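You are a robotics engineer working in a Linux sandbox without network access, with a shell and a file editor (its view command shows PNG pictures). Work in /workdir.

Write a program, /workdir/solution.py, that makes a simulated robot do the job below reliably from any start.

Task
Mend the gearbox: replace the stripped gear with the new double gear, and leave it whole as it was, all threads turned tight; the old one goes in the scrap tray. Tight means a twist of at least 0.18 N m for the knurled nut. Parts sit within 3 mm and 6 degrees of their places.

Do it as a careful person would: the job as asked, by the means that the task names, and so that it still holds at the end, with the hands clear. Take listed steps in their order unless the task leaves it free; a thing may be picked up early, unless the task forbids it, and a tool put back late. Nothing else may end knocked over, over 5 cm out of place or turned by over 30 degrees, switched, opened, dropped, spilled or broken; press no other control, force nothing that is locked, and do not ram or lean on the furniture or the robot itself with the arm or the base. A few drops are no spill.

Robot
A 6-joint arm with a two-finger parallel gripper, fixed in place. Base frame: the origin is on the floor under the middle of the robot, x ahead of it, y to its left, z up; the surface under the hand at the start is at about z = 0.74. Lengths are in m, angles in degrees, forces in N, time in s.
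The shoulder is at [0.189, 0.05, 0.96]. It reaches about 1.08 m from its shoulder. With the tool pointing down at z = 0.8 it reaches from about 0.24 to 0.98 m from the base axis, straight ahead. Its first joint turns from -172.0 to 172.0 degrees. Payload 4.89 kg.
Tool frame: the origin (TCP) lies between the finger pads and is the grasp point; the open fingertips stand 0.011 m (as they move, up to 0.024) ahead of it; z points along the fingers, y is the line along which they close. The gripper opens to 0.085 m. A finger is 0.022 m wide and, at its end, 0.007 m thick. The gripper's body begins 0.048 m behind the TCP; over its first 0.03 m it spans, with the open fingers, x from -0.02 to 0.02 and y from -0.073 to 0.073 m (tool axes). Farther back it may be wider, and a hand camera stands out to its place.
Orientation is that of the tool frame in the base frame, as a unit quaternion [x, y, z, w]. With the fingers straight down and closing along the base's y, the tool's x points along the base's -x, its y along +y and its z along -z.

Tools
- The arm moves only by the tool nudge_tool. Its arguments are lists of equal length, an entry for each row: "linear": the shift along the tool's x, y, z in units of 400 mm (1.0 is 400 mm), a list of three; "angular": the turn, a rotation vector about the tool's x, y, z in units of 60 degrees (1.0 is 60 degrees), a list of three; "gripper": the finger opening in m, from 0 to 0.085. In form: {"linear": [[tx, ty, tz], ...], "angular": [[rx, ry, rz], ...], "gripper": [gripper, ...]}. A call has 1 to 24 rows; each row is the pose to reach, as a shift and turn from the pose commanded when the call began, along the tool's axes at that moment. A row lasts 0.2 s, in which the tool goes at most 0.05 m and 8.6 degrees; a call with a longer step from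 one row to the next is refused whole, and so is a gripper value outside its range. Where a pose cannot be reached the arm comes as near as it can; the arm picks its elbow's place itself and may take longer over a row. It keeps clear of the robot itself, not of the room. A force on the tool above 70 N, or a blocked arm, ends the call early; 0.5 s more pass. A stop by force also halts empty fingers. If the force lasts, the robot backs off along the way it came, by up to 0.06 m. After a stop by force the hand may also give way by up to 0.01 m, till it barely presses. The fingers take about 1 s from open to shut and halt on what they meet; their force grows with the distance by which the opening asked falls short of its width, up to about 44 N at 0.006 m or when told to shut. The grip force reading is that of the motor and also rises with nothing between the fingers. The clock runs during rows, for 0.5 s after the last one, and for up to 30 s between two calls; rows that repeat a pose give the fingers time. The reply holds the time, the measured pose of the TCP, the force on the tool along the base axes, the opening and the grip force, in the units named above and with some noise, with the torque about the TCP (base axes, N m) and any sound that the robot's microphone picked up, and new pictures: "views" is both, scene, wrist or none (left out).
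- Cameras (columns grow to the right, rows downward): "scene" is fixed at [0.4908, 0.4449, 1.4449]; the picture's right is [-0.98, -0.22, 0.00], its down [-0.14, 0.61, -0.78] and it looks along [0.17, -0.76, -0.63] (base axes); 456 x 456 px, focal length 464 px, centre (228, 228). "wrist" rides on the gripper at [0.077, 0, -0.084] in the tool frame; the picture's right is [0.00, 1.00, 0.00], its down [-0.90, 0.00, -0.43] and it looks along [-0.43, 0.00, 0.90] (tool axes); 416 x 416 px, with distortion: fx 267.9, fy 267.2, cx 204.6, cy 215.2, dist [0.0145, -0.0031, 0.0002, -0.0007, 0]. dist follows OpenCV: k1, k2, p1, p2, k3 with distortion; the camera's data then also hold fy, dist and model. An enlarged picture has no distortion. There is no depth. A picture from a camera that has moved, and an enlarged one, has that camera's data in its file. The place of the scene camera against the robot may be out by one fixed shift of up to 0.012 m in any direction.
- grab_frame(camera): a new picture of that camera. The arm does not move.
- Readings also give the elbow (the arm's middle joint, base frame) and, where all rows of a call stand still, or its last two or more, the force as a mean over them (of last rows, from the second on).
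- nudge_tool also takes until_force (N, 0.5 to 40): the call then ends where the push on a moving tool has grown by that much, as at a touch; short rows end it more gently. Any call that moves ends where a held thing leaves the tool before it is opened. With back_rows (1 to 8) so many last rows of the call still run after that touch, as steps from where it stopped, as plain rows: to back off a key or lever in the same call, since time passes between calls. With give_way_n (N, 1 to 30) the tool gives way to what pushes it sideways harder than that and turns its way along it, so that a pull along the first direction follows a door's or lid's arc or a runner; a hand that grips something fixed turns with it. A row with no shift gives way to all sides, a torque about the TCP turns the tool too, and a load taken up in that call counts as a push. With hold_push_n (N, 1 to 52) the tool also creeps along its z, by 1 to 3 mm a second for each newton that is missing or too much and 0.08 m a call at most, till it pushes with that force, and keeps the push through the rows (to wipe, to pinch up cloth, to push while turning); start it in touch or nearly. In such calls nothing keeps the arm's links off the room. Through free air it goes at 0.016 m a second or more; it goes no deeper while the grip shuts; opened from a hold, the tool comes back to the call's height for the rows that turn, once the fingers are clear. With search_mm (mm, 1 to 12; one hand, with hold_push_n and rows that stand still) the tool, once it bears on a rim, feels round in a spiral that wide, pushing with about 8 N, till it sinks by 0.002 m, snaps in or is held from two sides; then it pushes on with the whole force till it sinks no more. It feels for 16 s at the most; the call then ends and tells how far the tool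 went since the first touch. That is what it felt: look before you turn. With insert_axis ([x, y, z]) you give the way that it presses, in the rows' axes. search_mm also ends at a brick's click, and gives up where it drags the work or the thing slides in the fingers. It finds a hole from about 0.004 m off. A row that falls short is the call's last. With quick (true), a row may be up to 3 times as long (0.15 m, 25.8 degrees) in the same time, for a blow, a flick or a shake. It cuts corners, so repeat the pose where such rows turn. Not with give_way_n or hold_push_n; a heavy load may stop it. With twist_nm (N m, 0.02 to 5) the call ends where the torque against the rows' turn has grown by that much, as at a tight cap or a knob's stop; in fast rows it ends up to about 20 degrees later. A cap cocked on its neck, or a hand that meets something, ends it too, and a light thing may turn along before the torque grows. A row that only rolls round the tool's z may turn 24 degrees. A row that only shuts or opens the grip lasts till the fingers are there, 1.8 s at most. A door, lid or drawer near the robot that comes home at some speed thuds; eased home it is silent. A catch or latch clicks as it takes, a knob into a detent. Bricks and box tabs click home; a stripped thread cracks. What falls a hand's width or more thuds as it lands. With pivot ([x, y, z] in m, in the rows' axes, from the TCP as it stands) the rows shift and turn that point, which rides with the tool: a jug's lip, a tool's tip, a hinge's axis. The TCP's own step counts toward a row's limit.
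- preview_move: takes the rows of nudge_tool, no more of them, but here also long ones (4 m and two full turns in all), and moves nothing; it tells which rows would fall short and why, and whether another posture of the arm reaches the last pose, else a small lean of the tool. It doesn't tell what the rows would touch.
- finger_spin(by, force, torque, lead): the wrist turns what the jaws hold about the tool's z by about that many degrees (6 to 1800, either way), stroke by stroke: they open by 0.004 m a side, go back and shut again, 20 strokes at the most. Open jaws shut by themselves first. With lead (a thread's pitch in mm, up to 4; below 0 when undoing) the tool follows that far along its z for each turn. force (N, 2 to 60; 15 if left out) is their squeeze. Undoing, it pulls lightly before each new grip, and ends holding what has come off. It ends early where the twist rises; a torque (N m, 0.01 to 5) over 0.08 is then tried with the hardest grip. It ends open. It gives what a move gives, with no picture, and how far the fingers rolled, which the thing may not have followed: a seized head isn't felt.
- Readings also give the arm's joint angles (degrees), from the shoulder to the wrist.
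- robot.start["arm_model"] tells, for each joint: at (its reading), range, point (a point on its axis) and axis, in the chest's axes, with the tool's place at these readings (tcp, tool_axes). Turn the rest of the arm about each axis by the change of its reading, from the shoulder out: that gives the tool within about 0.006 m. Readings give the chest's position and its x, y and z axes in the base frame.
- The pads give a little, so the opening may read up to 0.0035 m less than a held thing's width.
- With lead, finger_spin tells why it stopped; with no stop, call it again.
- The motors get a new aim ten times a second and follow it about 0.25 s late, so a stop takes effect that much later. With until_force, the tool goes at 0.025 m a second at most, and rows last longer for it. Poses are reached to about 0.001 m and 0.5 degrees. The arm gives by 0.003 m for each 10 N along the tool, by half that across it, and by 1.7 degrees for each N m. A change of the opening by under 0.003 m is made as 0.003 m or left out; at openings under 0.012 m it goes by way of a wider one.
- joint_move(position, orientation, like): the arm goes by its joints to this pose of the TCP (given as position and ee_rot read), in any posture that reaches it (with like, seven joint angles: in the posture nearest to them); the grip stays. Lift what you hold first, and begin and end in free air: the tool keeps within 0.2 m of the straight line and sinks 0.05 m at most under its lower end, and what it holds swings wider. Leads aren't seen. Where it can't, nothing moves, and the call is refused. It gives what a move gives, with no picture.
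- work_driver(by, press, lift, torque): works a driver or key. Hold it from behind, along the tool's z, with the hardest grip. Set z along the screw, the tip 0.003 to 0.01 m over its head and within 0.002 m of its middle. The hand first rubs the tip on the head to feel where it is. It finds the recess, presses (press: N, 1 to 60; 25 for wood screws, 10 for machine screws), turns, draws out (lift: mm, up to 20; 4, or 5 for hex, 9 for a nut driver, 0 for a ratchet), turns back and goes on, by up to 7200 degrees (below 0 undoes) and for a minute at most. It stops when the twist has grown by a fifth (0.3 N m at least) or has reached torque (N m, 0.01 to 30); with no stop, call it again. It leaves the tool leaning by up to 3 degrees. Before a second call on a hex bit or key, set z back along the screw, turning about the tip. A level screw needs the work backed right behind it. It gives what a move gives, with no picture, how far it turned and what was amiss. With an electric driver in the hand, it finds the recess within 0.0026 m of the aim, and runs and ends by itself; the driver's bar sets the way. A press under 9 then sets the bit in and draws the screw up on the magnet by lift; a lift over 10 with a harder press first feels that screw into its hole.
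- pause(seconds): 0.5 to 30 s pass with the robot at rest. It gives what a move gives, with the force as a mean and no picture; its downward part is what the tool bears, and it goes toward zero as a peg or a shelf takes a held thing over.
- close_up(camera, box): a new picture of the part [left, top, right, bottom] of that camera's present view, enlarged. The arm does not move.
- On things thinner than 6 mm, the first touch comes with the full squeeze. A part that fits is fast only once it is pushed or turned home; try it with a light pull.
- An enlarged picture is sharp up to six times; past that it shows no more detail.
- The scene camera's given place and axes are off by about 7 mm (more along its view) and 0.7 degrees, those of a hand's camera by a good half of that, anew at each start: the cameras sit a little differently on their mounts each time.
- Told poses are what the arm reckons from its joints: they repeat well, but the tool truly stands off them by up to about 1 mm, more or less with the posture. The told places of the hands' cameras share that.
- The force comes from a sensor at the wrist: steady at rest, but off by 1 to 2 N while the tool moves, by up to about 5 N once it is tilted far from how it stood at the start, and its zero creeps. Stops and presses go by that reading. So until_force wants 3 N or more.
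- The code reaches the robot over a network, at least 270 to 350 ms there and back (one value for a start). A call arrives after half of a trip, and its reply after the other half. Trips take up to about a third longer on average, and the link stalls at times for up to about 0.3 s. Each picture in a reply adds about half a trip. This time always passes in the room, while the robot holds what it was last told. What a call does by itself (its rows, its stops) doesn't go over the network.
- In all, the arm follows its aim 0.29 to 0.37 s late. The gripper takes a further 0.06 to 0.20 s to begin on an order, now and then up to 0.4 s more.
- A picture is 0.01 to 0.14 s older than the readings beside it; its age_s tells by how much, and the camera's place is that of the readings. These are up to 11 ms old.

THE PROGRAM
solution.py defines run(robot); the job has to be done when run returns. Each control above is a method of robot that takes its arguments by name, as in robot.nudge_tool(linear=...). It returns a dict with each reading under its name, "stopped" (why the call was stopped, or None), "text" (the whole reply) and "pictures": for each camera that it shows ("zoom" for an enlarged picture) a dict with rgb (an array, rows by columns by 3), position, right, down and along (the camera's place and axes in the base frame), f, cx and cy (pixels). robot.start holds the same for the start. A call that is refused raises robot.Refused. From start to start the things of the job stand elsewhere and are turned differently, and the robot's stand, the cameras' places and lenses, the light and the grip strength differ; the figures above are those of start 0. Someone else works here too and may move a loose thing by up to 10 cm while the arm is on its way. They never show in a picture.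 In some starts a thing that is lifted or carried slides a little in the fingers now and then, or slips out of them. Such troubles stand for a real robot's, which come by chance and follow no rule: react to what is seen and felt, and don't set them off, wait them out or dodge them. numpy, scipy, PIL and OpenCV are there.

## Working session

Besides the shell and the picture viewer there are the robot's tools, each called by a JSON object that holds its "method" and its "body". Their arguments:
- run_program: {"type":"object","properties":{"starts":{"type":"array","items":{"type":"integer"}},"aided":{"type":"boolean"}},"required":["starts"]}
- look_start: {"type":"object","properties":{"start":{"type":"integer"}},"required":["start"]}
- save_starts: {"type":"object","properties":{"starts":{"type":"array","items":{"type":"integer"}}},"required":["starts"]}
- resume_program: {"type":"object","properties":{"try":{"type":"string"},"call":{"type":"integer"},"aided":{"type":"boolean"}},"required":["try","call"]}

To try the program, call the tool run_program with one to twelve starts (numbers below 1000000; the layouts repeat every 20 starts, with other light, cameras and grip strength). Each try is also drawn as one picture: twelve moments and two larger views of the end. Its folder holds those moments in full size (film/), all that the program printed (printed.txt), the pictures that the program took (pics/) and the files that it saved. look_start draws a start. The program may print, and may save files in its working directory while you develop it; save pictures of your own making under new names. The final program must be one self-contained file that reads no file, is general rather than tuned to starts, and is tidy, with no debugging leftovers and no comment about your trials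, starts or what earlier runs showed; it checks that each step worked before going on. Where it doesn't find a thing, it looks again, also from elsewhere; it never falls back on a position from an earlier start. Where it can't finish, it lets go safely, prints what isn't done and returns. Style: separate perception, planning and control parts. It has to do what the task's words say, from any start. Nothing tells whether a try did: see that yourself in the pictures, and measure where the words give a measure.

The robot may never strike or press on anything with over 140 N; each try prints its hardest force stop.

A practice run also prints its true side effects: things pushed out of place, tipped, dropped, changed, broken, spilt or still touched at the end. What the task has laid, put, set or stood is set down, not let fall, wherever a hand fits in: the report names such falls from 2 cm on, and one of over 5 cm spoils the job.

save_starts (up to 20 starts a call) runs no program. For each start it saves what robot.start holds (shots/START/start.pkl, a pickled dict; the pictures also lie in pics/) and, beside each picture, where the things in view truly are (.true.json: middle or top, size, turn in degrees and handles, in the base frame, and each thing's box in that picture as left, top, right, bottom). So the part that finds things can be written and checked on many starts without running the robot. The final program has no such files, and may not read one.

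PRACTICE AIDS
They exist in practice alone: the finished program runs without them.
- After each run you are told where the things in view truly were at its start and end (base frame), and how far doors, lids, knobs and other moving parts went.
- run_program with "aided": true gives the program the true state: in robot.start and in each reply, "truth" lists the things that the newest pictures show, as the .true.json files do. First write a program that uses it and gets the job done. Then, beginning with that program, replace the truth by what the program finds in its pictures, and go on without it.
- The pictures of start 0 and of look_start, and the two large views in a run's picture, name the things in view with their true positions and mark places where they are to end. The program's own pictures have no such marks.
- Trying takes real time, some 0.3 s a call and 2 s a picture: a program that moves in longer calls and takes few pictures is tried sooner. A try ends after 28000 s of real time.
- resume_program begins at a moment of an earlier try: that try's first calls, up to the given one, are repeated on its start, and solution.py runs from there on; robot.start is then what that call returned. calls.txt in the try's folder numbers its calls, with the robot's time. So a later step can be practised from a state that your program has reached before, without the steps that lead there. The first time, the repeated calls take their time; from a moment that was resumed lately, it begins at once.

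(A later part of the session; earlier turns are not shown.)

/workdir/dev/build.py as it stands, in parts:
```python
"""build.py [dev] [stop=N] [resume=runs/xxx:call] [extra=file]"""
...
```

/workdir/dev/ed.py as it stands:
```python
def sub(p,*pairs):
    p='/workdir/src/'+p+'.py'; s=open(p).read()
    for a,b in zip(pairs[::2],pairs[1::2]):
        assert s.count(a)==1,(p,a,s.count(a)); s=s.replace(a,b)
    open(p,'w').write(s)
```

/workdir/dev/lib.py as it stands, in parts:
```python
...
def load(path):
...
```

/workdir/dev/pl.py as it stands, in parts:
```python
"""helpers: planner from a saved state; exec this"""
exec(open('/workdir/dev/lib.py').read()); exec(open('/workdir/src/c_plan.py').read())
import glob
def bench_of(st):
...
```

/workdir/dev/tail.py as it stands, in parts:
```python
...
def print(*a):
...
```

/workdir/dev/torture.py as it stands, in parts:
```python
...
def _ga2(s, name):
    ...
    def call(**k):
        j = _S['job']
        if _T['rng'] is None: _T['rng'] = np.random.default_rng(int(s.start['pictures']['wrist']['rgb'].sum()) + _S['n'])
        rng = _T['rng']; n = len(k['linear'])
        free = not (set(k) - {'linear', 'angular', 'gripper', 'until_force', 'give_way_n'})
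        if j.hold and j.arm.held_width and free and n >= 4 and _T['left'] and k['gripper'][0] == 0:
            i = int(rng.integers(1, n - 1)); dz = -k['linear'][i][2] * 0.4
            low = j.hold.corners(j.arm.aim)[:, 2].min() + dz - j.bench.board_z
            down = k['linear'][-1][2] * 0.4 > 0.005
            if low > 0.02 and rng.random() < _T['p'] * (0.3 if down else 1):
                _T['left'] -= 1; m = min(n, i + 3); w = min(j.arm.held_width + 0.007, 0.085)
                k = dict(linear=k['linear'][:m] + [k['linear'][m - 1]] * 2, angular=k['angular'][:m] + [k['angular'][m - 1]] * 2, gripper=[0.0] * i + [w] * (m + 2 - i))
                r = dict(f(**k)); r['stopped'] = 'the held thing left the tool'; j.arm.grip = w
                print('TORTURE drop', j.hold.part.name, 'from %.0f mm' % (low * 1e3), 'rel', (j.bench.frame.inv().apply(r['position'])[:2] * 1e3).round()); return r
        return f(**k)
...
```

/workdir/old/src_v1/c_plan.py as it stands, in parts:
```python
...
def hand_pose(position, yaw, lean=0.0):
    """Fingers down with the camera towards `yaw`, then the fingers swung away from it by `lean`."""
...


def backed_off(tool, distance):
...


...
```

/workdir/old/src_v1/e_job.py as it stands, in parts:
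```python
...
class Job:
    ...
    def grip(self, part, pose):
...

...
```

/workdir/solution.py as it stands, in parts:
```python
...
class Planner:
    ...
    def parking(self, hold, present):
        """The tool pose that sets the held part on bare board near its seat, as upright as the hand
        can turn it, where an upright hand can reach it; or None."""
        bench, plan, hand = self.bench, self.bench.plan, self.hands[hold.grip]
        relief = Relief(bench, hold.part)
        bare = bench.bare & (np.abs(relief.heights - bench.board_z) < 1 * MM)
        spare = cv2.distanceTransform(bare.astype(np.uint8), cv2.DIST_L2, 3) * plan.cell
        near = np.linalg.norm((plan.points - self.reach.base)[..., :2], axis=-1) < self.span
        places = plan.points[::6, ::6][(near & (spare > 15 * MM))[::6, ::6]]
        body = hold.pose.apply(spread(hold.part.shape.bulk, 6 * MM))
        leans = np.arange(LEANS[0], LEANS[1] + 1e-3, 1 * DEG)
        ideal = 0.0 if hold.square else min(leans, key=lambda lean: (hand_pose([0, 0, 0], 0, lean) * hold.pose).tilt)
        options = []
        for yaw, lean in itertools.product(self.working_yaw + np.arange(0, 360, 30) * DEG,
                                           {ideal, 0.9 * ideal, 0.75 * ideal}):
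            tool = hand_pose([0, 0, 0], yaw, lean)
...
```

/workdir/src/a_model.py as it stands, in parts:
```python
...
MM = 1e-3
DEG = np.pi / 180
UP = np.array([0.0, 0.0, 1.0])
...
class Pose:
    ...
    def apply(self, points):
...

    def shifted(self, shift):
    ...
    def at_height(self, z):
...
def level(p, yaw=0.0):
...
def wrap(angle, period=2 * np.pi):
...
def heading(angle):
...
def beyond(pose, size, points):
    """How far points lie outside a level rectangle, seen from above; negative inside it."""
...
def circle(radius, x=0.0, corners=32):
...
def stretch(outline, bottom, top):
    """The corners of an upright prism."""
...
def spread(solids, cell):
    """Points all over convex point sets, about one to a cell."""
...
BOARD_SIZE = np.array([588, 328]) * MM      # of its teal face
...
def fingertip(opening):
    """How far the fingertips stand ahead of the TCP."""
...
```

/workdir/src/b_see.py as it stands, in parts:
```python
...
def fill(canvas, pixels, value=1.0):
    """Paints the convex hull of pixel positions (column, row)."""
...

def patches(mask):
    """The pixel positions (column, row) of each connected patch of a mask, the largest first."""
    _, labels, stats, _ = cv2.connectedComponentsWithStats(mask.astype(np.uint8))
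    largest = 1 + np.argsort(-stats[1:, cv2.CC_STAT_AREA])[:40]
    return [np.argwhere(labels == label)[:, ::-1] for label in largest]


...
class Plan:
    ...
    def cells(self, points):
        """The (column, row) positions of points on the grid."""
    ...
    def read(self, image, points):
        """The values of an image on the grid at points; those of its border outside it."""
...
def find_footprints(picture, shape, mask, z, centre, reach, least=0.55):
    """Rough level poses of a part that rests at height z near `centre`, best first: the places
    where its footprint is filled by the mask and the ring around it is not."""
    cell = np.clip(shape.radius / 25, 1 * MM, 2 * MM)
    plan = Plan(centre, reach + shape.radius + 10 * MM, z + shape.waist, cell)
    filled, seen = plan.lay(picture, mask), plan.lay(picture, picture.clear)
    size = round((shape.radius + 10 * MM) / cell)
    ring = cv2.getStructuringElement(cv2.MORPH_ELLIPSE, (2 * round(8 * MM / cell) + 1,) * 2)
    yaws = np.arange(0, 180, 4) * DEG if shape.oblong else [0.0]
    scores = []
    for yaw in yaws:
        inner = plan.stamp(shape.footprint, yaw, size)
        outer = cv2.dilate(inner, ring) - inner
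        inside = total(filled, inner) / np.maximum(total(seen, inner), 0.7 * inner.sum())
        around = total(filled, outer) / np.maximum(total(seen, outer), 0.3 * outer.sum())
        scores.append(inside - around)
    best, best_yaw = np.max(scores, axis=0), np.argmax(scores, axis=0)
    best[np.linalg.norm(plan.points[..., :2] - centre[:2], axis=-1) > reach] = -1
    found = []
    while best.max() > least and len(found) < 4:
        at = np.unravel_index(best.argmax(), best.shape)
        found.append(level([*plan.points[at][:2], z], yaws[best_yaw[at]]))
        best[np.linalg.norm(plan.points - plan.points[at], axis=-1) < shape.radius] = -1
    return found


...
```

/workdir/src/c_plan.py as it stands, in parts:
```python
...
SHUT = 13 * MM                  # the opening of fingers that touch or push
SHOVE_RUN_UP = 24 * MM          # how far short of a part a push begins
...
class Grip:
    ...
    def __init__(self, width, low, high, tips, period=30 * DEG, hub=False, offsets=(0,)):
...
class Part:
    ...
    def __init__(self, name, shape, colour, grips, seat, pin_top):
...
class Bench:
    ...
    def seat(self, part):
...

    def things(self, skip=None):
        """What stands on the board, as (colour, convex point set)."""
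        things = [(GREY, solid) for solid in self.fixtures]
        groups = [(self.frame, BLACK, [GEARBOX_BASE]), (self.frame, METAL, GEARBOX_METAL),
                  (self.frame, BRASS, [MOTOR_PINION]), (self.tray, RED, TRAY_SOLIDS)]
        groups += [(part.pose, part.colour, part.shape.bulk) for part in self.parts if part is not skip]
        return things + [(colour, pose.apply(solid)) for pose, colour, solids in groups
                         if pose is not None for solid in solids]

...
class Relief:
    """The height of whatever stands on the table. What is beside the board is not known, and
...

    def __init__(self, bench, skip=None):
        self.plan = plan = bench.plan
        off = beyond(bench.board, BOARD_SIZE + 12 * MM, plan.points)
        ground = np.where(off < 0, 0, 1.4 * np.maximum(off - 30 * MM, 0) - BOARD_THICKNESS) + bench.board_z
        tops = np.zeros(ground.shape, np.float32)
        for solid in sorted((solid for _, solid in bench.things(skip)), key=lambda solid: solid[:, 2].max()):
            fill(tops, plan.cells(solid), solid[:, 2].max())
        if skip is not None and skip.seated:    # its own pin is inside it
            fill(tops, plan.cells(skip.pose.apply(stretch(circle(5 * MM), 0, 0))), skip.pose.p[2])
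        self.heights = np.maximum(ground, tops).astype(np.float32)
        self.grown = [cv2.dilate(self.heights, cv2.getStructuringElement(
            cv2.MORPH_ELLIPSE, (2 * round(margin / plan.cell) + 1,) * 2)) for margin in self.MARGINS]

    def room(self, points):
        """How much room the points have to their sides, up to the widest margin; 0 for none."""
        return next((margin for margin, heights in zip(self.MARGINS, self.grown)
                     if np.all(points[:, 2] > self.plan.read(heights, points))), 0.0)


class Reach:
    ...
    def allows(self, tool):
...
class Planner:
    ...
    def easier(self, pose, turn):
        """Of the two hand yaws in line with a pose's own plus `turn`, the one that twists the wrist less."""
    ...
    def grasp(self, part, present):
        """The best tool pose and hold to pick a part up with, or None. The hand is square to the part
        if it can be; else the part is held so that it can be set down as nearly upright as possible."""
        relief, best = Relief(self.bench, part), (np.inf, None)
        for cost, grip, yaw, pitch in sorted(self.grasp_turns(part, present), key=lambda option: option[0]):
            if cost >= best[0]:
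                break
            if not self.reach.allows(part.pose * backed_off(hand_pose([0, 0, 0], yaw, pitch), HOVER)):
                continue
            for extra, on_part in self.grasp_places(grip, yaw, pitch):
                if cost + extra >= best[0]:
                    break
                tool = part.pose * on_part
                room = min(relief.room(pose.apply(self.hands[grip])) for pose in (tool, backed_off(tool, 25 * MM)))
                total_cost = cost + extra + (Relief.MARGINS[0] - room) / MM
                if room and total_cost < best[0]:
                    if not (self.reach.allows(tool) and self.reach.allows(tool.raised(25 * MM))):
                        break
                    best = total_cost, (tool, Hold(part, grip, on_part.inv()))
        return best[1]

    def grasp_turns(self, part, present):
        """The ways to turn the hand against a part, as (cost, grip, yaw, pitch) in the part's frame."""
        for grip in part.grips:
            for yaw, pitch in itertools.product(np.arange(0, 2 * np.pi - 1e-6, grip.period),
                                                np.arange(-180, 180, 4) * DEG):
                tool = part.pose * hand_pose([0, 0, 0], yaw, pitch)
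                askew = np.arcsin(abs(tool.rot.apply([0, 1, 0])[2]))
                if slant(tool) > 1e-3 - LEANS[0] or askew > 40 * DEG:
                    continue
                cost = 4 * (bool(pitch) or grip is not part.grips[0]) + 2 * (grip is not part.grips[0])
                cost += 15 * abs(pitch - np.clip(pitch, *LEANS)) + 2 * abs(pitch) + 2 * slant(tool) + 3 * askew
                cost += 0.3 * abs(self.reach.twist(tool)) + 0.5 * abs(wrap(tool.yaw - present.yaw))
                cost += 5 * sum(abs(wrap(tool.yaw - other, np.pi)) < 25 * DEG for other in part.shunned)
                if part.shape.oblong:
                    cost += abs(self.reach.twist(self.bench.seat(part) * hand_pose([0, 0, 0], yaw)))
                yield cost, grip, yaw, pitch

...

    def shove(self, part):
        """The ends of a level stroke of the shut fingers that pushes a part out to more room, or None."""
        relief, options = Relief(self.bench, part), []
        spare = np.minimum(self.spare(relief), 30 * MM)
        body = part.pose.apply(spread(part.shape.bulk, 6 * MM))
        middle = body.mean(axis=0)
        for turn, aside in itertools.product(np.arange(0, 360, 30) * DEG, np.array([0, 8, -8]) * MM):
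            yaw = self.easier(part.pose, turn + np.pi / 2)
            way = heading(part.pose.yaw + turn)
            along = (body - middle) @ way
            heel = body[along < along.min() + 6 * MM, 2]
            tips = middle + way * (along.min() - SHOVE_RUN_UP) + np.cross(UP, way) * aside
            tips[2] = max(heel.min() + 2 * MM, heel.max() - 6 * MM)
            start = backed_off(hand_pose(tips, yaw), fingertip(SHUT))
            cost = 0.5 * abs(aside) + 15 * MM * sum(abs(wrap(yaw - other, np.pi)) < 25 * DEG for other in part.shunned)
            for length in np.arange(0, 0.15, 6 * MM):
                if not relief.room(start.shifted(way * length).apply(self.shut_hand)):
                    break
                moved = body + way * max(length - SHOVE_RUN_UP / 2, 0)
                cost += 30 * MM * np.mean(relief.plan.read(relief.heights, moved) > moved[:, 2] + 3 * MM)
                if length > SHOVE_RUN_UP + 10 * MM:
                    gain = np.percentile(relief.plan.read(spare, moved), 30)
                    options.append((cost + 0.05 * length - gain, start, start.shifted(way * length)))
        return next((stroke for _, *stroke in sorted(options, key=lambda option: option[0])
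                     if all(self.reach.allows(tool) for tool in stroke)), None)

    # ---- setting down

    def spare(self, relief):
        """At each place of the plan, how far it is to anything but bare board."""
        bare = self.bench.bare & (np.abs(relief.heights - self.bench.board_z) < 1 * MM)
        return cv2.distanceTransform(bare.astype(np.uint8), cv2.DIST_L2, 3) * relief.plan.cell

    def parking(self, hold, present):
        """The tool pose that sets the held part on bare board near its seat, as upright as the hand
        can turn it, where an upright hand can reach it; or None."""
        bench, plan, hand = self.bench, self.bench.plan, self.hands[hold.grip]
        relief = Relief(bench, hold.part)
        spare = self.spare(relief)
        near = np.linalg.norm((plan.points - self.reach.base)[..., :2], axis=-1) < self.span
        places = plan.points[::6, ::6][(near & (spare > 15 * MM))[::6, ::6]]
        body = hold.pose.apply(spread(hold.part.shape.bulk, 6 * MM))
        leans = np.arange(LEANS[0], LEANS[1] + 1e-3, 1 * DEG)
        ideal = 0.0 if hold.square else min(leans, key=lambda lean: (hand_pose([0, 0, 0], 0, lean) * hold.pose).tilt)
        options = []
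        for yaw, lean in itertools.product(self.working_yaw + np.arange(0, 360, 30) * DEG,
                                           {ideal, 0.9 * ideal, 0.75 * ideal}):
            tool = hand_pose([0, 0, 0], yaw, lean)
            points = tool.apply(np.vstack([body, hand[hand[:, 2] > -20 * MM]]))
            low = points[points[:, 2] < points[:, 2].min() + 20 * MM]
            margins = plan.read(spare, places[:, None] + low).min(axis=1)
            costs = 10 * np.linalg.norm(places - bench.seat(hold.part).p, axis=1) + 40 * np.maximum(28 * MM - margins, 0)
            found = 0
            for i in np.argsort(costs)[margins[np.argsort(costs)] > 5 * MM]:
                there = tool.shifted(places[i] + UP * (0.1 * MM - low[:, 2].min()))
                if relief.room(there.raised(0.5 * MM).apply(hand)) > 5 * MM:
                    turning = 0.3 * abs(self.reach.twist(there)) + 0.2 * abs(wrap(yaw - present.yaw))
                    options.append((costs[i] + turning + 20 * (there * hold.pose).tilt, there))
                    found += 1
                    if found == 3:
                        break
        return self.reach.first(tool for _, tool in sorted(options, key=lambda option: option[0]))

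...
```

```bash
cd /workdir && cat > /tmp/e4.py <<'EOF'
exec(open('/workdir/dev/ed.py').read())
s=open('/workdir/src/c_plan.py').read()
a=s.index("    def shove(self, part):"); b=s.index("    # ---- setting down")
s=s[:a]+'''    def shove(self, part):
        """The ends of a level stroke of the shut fingers that pushes a part to where it can be gripped, or None."""
        bench, relief, options = self.bench, Relief(self.bench, part), []
        body = part.pose.apply(spread(part.shape.bulk, 6 * MM))
        middle = body.mean(axis=0)
        for turn, aside in itertools.product(range(0, 360, 90 if part.shape.oblong else 30), (0, 8 * MM, -8 * MM)):
            way, yaw = heading(part.pose.yaw + turn * DEG), self.easier(part.pose, (turn + 90) * DEG)
            along = (body - middle) @ way
            heel = body[along < along.min() + 6 * MM, 2]
            tips = middle + way * (along.min() - SHOVE_RUN_UP) + np.cross(UP, way) * aside
            tips[2] = max(heel.min() + 2 * MM, heel.max() - 6 * MM)
            start = backed_off(hand_pose(tips, yaw), fingertip(SHUT))
            cost = 0.1 * abs(aside) / MM + 5 * sum(abs(wrap(yaw - other, np.pi)) < 25 * DEG for other in part.shunned)
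            for length in np.arange(0, 0.15, 8 * MM):
                shift = way * max(length - 0.6 * SHOVE_RUN_UP, 0)
                if not relief.room(start.shifted(way * length).apply(self.shut_hand)) \\
                        or beyond(bench.board, BOARD_SIZE, middle + shift) > -20 * MM:
                    break
                cost += 20 * np.mean(relief.plan.read(relief.heights, body + shift) > body[:, 2] + 3 * MM)
                if length > SHOVE_RUN_UP:
                    lying = level(middle + shift, part.pose.yaw).at_height(bench.board_z)
                    gain = self.room_to_grip(relief, part.grips[0], lying) / MM
                    options.append((cost + 0.02 * length / MM - gain, start, start.shifted(way * length)))
        return next((stroke for _, *stroke in sorted(options, key=lambda option: option[0])
                     if all(self.reach.allows(tool) for tool in stroke)), None)

    def room_to_grip(self, relief, grip, pose):
        """The most room that an upright hand has at a part that lies flat."""
        return max(relief.room((pose * hand_pose([x, 0, grip.tips + fingertip(grip.width)], yaw)).apply(self.hands[grip]))
                   for x in grip.offsets for yaw in np.arange(0, np.pi, max(grip.period, 45 * DEG)))

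'''+s[b:]
open('/workdir/src/c_plan.py','w').write(s)
sub('c_plan','''    def spare(self, relief):
        """At each place of the plan, how far it is to anything but bare board."""
        bare = self.bench.bare & (np.abs(relief.heights - self.bench.board_z) < 1 * MM)
        return cv2.distanceTransform(bare.astype(np.uint8), cv2.DIST_L2, 3) * relief.plan.cell

''','','''        spare = self.spare(relief)
''','''        bare = bench.bare & (np.abs(relief.heights - bench.board_z) < 1 * MM)
        spare = cv2.distanceTransform(bare.astype(np.uint8), cv2.DIST_L2, 3) * plan.cell
''',
'''            costs = 10 * np.linalg.norm(places - bench.seat(hold.part).p, axis=1) + 40 * np.maximum(28 * MM - margins, 0)
''','''            wanted = 28 * MM if (tool * hold.pose).tilt < 45 * DEG else 60 * MM     # for a leaning hand to come
            costs = 10 * np.linalg.norm(places - bench.seat(hold.part).p, axis=1) + 40 * np.maximum(wanted - margins, 0)
''',
"askew = np.arcsin(abs(tool.rot.apply([0, 1, 0])[2]))","askew = np.arcsin(min(abs(tool.rot.apply([0, 1, 0])[2]), 1))")
EOF
python3 /tmp/e4.py; python3 dev/t8.py; python3 - <<'EOF'
exec(open('/workdir/dev/pl.py').read())
run='016_start6'; d=pickle.load(open(f'/workdir/runs/{run}/loc005.pkl','rb')); b=bench_of(d['state'])
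for p in b.parts: print(p.name, p.pose and (p.pose.p-b.frame.p)*1e3)
print((b.tray.p-b.frame.p)*1e3,b.tray.yaw/DEG)
EOF
```

```text
[ 68.55  11.33 -35.  ] 92.99999999999999
None 12.89241647720337
['[106.5   13.41  -9.03] y93 s0 tw-49', '[74.54 11.73 -9.03] y93 s0 tw-47'] 0.21565794944763184
['[ 74.12 -96.53  -9.03] y-177 s0 tw48', '[ 72.45 -64.57  -9.03] y-177 s0 tw47'] 0.22528767585754395
['[106.5   13.41  -9.03] y93 s0 tw-49', '[74.54 11.73 -9.03] y93 s0 tw-47'] 0.20084357261657715
-52 0 None ['[ -60.09 -108.     -9.03] y180 s0 tw52', '[-60.09 -36.    -9.03] y180 s0 tw49'] 16.123878240585327
-52 30 ('[-52.   100.52  -9.55] y90 s4 tw-49', np.float64(4.000000000000001), array([-68.57,  -0.  ,  30.3 ])) ['[-60.09 -78.    -9.03] y180 s0 tw51', '[-60.09 -38.    -9.03] y180 s0 tw49'] 15.781779527664185
-60 0 None ['[ -60.09 -108.     -9.03] y180 s0 tw52', '[-60.09 -36.    -9.03] y180 s0 tw49'] 14.882109642028809
-60 30 ('[-60.   100.52  -9.55] y90 s4 tw-49', np.float64(4.000000000000001), array([-68.57,  -0.  ,  30.3 ])) ['[-60.09 -78.    -9.03] y180 s0 tw51', '[-60.09 -38.    -9.03] y180 s0 tw49'] 15.226123809814453
-70 0 None ['[-62.09 108.    -9.03] y180 s0 tw41', '[-62.09  36.    -9.03] y180 s0 tw45'] 14.805658340454102
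-70 30 ('[-70.   100.52  -9.55] y90 s4 tw-48', np.float64(4.000000000000001), array([-68.57,  -0.  ,  30.3 ])) ['[-62.09 -78.    -9.03] y180 s0 tw51', '[-62.09 -38.    -9.03] y180 s0 tw49'] 16.34648108482361
52 0 None ['[  59.91 -108.     -9.03] y180 s0 tw46', '[ 59.91 -76.    -9.03] y180 s0 tw45'] 11.618416547775269
52 30 None ['[ 59.91 -78.    -9.03] y180 s0 tw45', '[ 59.91 -46.    -9.03] y180 s0 tw43'] 11.627454280853271
60 0 None ['[  59.91 -108.     -9.03] y180 s0 tw46', '[ 59.91 -76.    -9.03] y180 s0 tw45'] 10.3113431930542
60 30 None ['[ 59.91 -78.    -9.03] y180 s0 tw45', '[ 59.91 -46.    -9.03] y180 s0 tw43'] 11.372585773468018
70 0 None ['[108.     0.09  -9.03] y90 s0 tw-51', '[76.    0.09 -9.03] y90 s0 tw-50'] 10.36829423904419
70 30 None ['[108.    30.09  -9.03] y90 s0 tw-53', '[76.   30.09 -9.03] y90 s0 tw-51'] 11.811834573745728
[  23.3  -110.12   -8.3 ] y103 s1 tw-18 0.7499999999999787 -> [  85.41 -160.72  -12.94] y30 s60 tw-93 -60.00000000000001 tilt 120.00000000000001 low 2.5837168574084357 22.06848406791687
[ 101.65 -146.88   -9.  ] y60 s44 tw-64 43.99999999999999 -> [  85.41 -160.72  -12.94] y30 s60 tw-93 -60.00000000000001 tilt 76.00000000000003 low 5.945664852130439 4.251665830612183
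[ 108.   -147.71   -4.02] y30 s30 tw-95 30.00000000000001 -> [ -31.59 -151.72  -12.94] y30 s60 tw-86 -60.00000000000001 tilt 0.0 low 9.505444566227705 2.6122355461120605
knurled nut [ 95.31 -33.45 -35.  ]
knurled nut [ 79.52 122.02 -21.5 ]
bearing bridge None
output gear [  0.14 -32.6   13.  ]
stripped gear [ 26.37 205.08 -31.  ]
new double gear [-0.02  3.7   3.  ]
[ 26.05 205.53 -35.  ] 90.42169763642269
```

```bash
cd /workdir && cat > /tmp/e5.py <<'EOF'
exec(open('/workdir/dev/ed.py').read())
sub('c_plan','''    def things(self, skip=None):
        """What stands on the board, as (colour, convex point set)."""
''','''    def things(self, *skip):
        """What stands on the board besides the parts to skip, as (colour, convex point set)."""
''',"for part in self.parts if part is not skip]","for part in self.parts if part not in skip]",
"    def __init__(self, bench, skip=None):","    def __init__(self, bench, *skip):",
"bench.things(skip)), key","bench.things(*skip)), key",
'''        if skip is not None and skip.seated:    # its own pin is inside it
            fill(tops, plan.cells(skip.pose.apply(stretch(circle(5 * MM), 0, 0))), skip.pose.p[2])
''','''        for part in skip:
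            if part.seated:     # its own pin is inside it
                fill(tops, plan.cells(part.pose.apply(stretch(circle(5 * MM), 0, 0))), part.pose.p[2])
''',
'''        self.grown = [cv2.dilate(self.heights, cv2.getStructuringElement(
            cv2.MORPH_ELLIPSE, (2 * round(margin / plan.cell) + 1,) * 2)) for margin in self.MARGINS]
''','''        self.grown = np.dstack([cv2.dilate(self.heights, disc(round(margin / plan.cell))) for margin in self.MARGINS])
''',
'''        return next((margin for margin, heights in zip(self.MARGINS, self.grown)
                     if np.all(points[:, 2] > self.plan.read(heights, points))), 0.0)
''','''        return self.MARGINS[np.all(points[:, 2:] > self.plan.read(self.grown, points), axis=0)].max(initial=0)
''',
'''        bench, relief, options = self.bench, Relief(self.bench, part), []
''','''        bench, relief, options = self.bench, Relief(self.bench, part), []
        fixed = Relief(bench, *(loose for loose in bench.parts if not loose.seated))
''',
"20 * np.mean(relief.plan.read(relief.heights, body + shift) > body[:, 2] + 3 * MM)","20 * np.mean(fixed.plan.read(fixed.heights, body + shift) > body[:, 2] + 3 * MM)",
"gain = self.room_to_grip(relief, part.grips[0], lying) / MM","gain = np.mean([self.room_to_grip(r, part.grips[0], lying) for r in (relief, fixed)]) / MM",
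'''                room = min(relief.room(pose.apply(self.hands[grip])) for pose in (tool, backed_off(tool, 25 * MM)))
''','''                room = relief.room(tool.apply(self.hands[grip]))
                room = room and min(room, relief.room(backed_off(tool, 25 * MM).apply(self.hands[grip])))
''')
sub('b_see',"    ring = cv2.getStructuringElement(cv2.MORPH_ELLIPSE, (2 * round(8 * MM / cell) + 1,) * 2)\n","","cv2.dilate(inner, ring)","cv2.dilate(inner, disc(round(8 * MM / cell)))",
'''def patches(mask):''','''def disc(radius):
    return cv2.getStructuringElement(cv2.MORPH_ELLIPSE, (2 * radius + 1,) * 2)


def patches(mask):''')
EOF
python3 /tmp/e5.py; python3 dev/t8.py
```

```text
[ 68.55  11.33 -35.  ] 92.99999999999999
None 3.5630815029144287
['[ 66.13 -96.94  -9.03] y-177 s0 tw48', '[ 62.78 -33.03  -9.03] y-177 s0 tw45'] 0.22739362716674805
['[106.5   13.41  -9.03] y93 s0 tw-49', '[74.54 11.73 -9.03] y93 s0 tw-47'] 0.23359227180480957
['[ 66.13 -96.94  -9.03] y-177 s0 tw48', '[ 62.78 -33.03  -9.03] y-177 s0 tw45'] 0.22245097160339355
-52 0 None ['[ -60.09 -108.     -9.03] y180 s0 tw52', '[-60.09 -36.    -9.03] y180 s0 tw49'] 4.665004730224609
-52 30 ('[-52.   100.52  -9.55] y90 s4 tw-49', np.float64(4.000000000000001), array([-68.57,  -0.  ,  30.3 ])) ['[-60.09 -78.    -9.03] y180 s0 tw51', '[-60.09 -38.    -9.03] y180 s0 tw49'] 4.721161365509033
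-60 0 None ['[ -60.09 -108.     -9.03] y180 s0 tw52', '[-60.09 -36.    -9.03] y180 s0 tw49'] 4.697627544403076
-60 30 ('[-60.   100.52  -9.55] y90 s4 tw-49', np.float64(4.000000000000001), array([-68.57,  -0.  ,  30.3 ])) ['[-60.09 -78.    -9.03] y180 s0 tw51', '[-60.09 -38.    -9.03] y180 s0 tw49'] 4.854497194290161
-70 0 None ['[-62.09 108.    -9.03] y180 s0 tw41', '[-62.09  36.    -9.03] y180 s0 tw45'] 4.654457330703735
-70 30 ('[-70.   100.52  -9.55] y90 s4 tw-48', np.float64(4.000000000000001), array([-68.57,  -0.  ,  30.3 ])) ['[-62.09 -78.    -9.03] y180 s0 tw51', '[-62.09 -38.    -9.03] y180 s0 tw49'] 5.153022050857544
52 0 None ['[  59.91 -108.     -9.03] y180 s0 tw46', '[ 59.91 -36.    -9.03] y180 s0 tw43'] 3.4872665405273438
52 30 None ['[ 59.91 -78.    -9.03] y180 s0 tw45', '[ 59.91 -38.    -9.03] y180 s0 tw43'] 3.969555139541626
60 0 None ['[  59.91 -108.     -9.03] y180 s0 tw46', '[ 59.91 -36.    -9.03] y180 s0 tw43'] 3.6920053958892822
60 30 None ['[ 59.91 -78.    -9.03] y180 s0 tw45', '[ 59.91 -38.    -9.03] y180 s0 tw43'] 3.940751314163208
70 0 None ['[  61.91 -108.     -9.03] y180 s0 tw46', '[ 61.91 -36.    -9.03] y180 s0 tw43'] 3.520538091659546
70 30 None ['[ 61.91 -78.    -9.03] y180 s0 tw45', '[ 61.91 -38.    -9.03] y180 s0 tw43'] 3.4349515438079834
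[  23.3  -110.12   -8.3 ] y103 s1 tw-18 0.7499999999999787 -> [  85.41 -160.72  -12.94] y30 s60 tw-93 -60.00000000000001 tilt 120.00000000000001 low 2.5837168574084357 7.30302357673645
[ 101.65 -146.88   -9.  ] y60 s44 tw-64 43.99999999999999 -> [  85.41 -160.72  -12.94] y30 s60 tw-93 -60.00000000000001 tilt 76.00000000000003 low 5.945664852130439 2.2747128009796143
[ 108.   -147.71   -4.02] y30 s30 tw-95 30.00000000000001 -> [ -31.59 -151.72  -12.94] y30 s60 tw-86 -60.00000000000001 tilt 0.0 low 9.505444566227705 1.6726634502410889
```

```bash
cd /workdir && sed -i "s/rng.random() < _T\['p'\] \* (0.3 if down else 1)/rng.random() < _T['p'] * (0.3 if down else 1) * (2.2 if j.hold.part is j.bench.bridge else 1)/" dev/torture.py && python3 dev/build.py dev extra=dev/torture.py && python3 -c "import ast;ast.parse(open('solution.py').read())" && timeout 900 python3 dev/sim.py 8 3 | cut -c1-160
```

```text
start 8 [ 635. -550.  785.] setup 0.4 5 4 4 5947
  off knurled nut [  0.  -73.   59.5] y90 s0 tw-43 True [-0.  -0.  26.5] -> [  -5.  -132.    -8.4] y90 s0 tw-40 0.1 0.2
  off knurled nut [ 0.  73.  59.5] y90 s0 tw-50 True [-0.  -0.  26.5] -> [94.  75.  -8.4] y150 s0 tw5 0.1 0.2
  off bearing bridge [ 0.   0.  49.6] y90 s0 tw-46 True [-0.  -0.  24.6] -> [103.  -24.  -10.3] y120 s0 tw-20 0.1 0.3
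  off output gear [  0.  -32.6  48. ] y90 s0 tw-45 True [-0. -0. 35.] -> [ -86.  -105.     0.1] y120 s0 tw-7 0.1 0.2
  off stripped gear [ 0.   3.7 36.3] y90 s0 tw-46 True [-0.  -0.  33.3] -> [-21.  165.    2.3] y90 s0 tw-55 0.1 0.0
  on  new double gear [  79.  -226.4    1.6] y122 s28 tw-8 False [15.6 -0.  33.2] -> [-77.    3.    1.7] y150 s28 tw18 True 1.4 0.4
  on  new double gear [-75.4   2.1  -1.6] y150 s0 tw18 True [-0.  -0.  33.3] -> [ 0.   3.7 36.3] y96 s0 tw-41 True 0.2 0.0
  on  output gear [ -86.  -105.     0.1] y90 s0 tw-37 True [-0. -0. 35.] -> [  0.  -32.6  48. ] y88 s0 tw-47 True 0.1 0.0
  on  bearing bridge [103.  -24.  -10.3] y120 s0 tw-20 True [-0.  -0.  24.6] -> [ 0.   0.  49.6] y90 s0 tw-46 True 0.0 0.0
  on  knurled nut [94.  75.  -8.4] y90 s0 tw-55 True [-0.  -0.  26.5] -> [ 0.  73.  59.5] y85 s0 tw-55 True 0.1 0.0
  on  knurled nut [  -5.  -132.    -8.4] y90 s0 tw-40 True [-0.  -0.  26.5] -> [  0.  -73.   59.5] y90 s0 tw-43 True 0.1 0.0
start 3 [ 635. -400.  785.] setup 0.4 5 4 4 5942
  off knurled nut [  0.  -73.   59.5] y90 s0 tw-51 True [-0.  -0.  26.5] -> [  -5.  -132.    -8.4] y90 s0 tw-47 0.1 0.3
  off knurled nut [ 0.  73.  59.5] y90 s0 tw-60 True [-0.  -0.  26.5] -> [94.  66.  -8.4] y150 s0 tw-3 0.1 0.3
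  off bearing bridge [ 0.   0.  49.6] y90 s0 tw-55 True [-0.  -0.  24.6] -> [103.  -33.  -10.3] y120 s0 tw-27 0.1 0.4
  off output gear [  0.  -32.6  48. ] y90 s0 tw-53 True [-0. -0. 35.] -> [ -86.  -105.     0.1] y120 s0 tw-14 0.1 0.2
  off stripped gear [ 0.   3.7 36.3] y90 s0 tw-55 True [-0.  -0.  33.3] -> [ 25.  205.    2.3] y90 s0 tw-72 0.1 0.0
  on  new double gear [  89.  -156.    -1.7] y101 s0 tw-39 True [ 0.  -0.  33.3] -> [ 0.   3.7 36.3] y93 s0 tw-53 True 0.1 0.0
  on  output gear [ -86.  -105.     0.1] y90 s0 tw-44 True [-0. -0. 35.] -> [  0.  -32.6  48. ] y88 s0 tw-55 True 0.1 0.0
  on  bearing bridge [103.  -33.  -10.3] y120 s0 tw-27 True [-0.  -0.  24.6] -> [ 0.   0.  49.6] y90 s0 tw-55 True 0.0 0.0
  on  knurled nut [94.  66.  -8.4] y90 s0 tw-63 True [-0.  -0.  26.5] -> [ 0.  73.  59.5] y85 s0 tw-65 True 0.1 0.0
  on  knurled nut [  -5.  -132.    -8.4] y90 s0 tw-47 True [-0.  -0.  26.5] -> [  0.  -73.   59.5] y90 s0 tw-51 True 0.1 0.0
```

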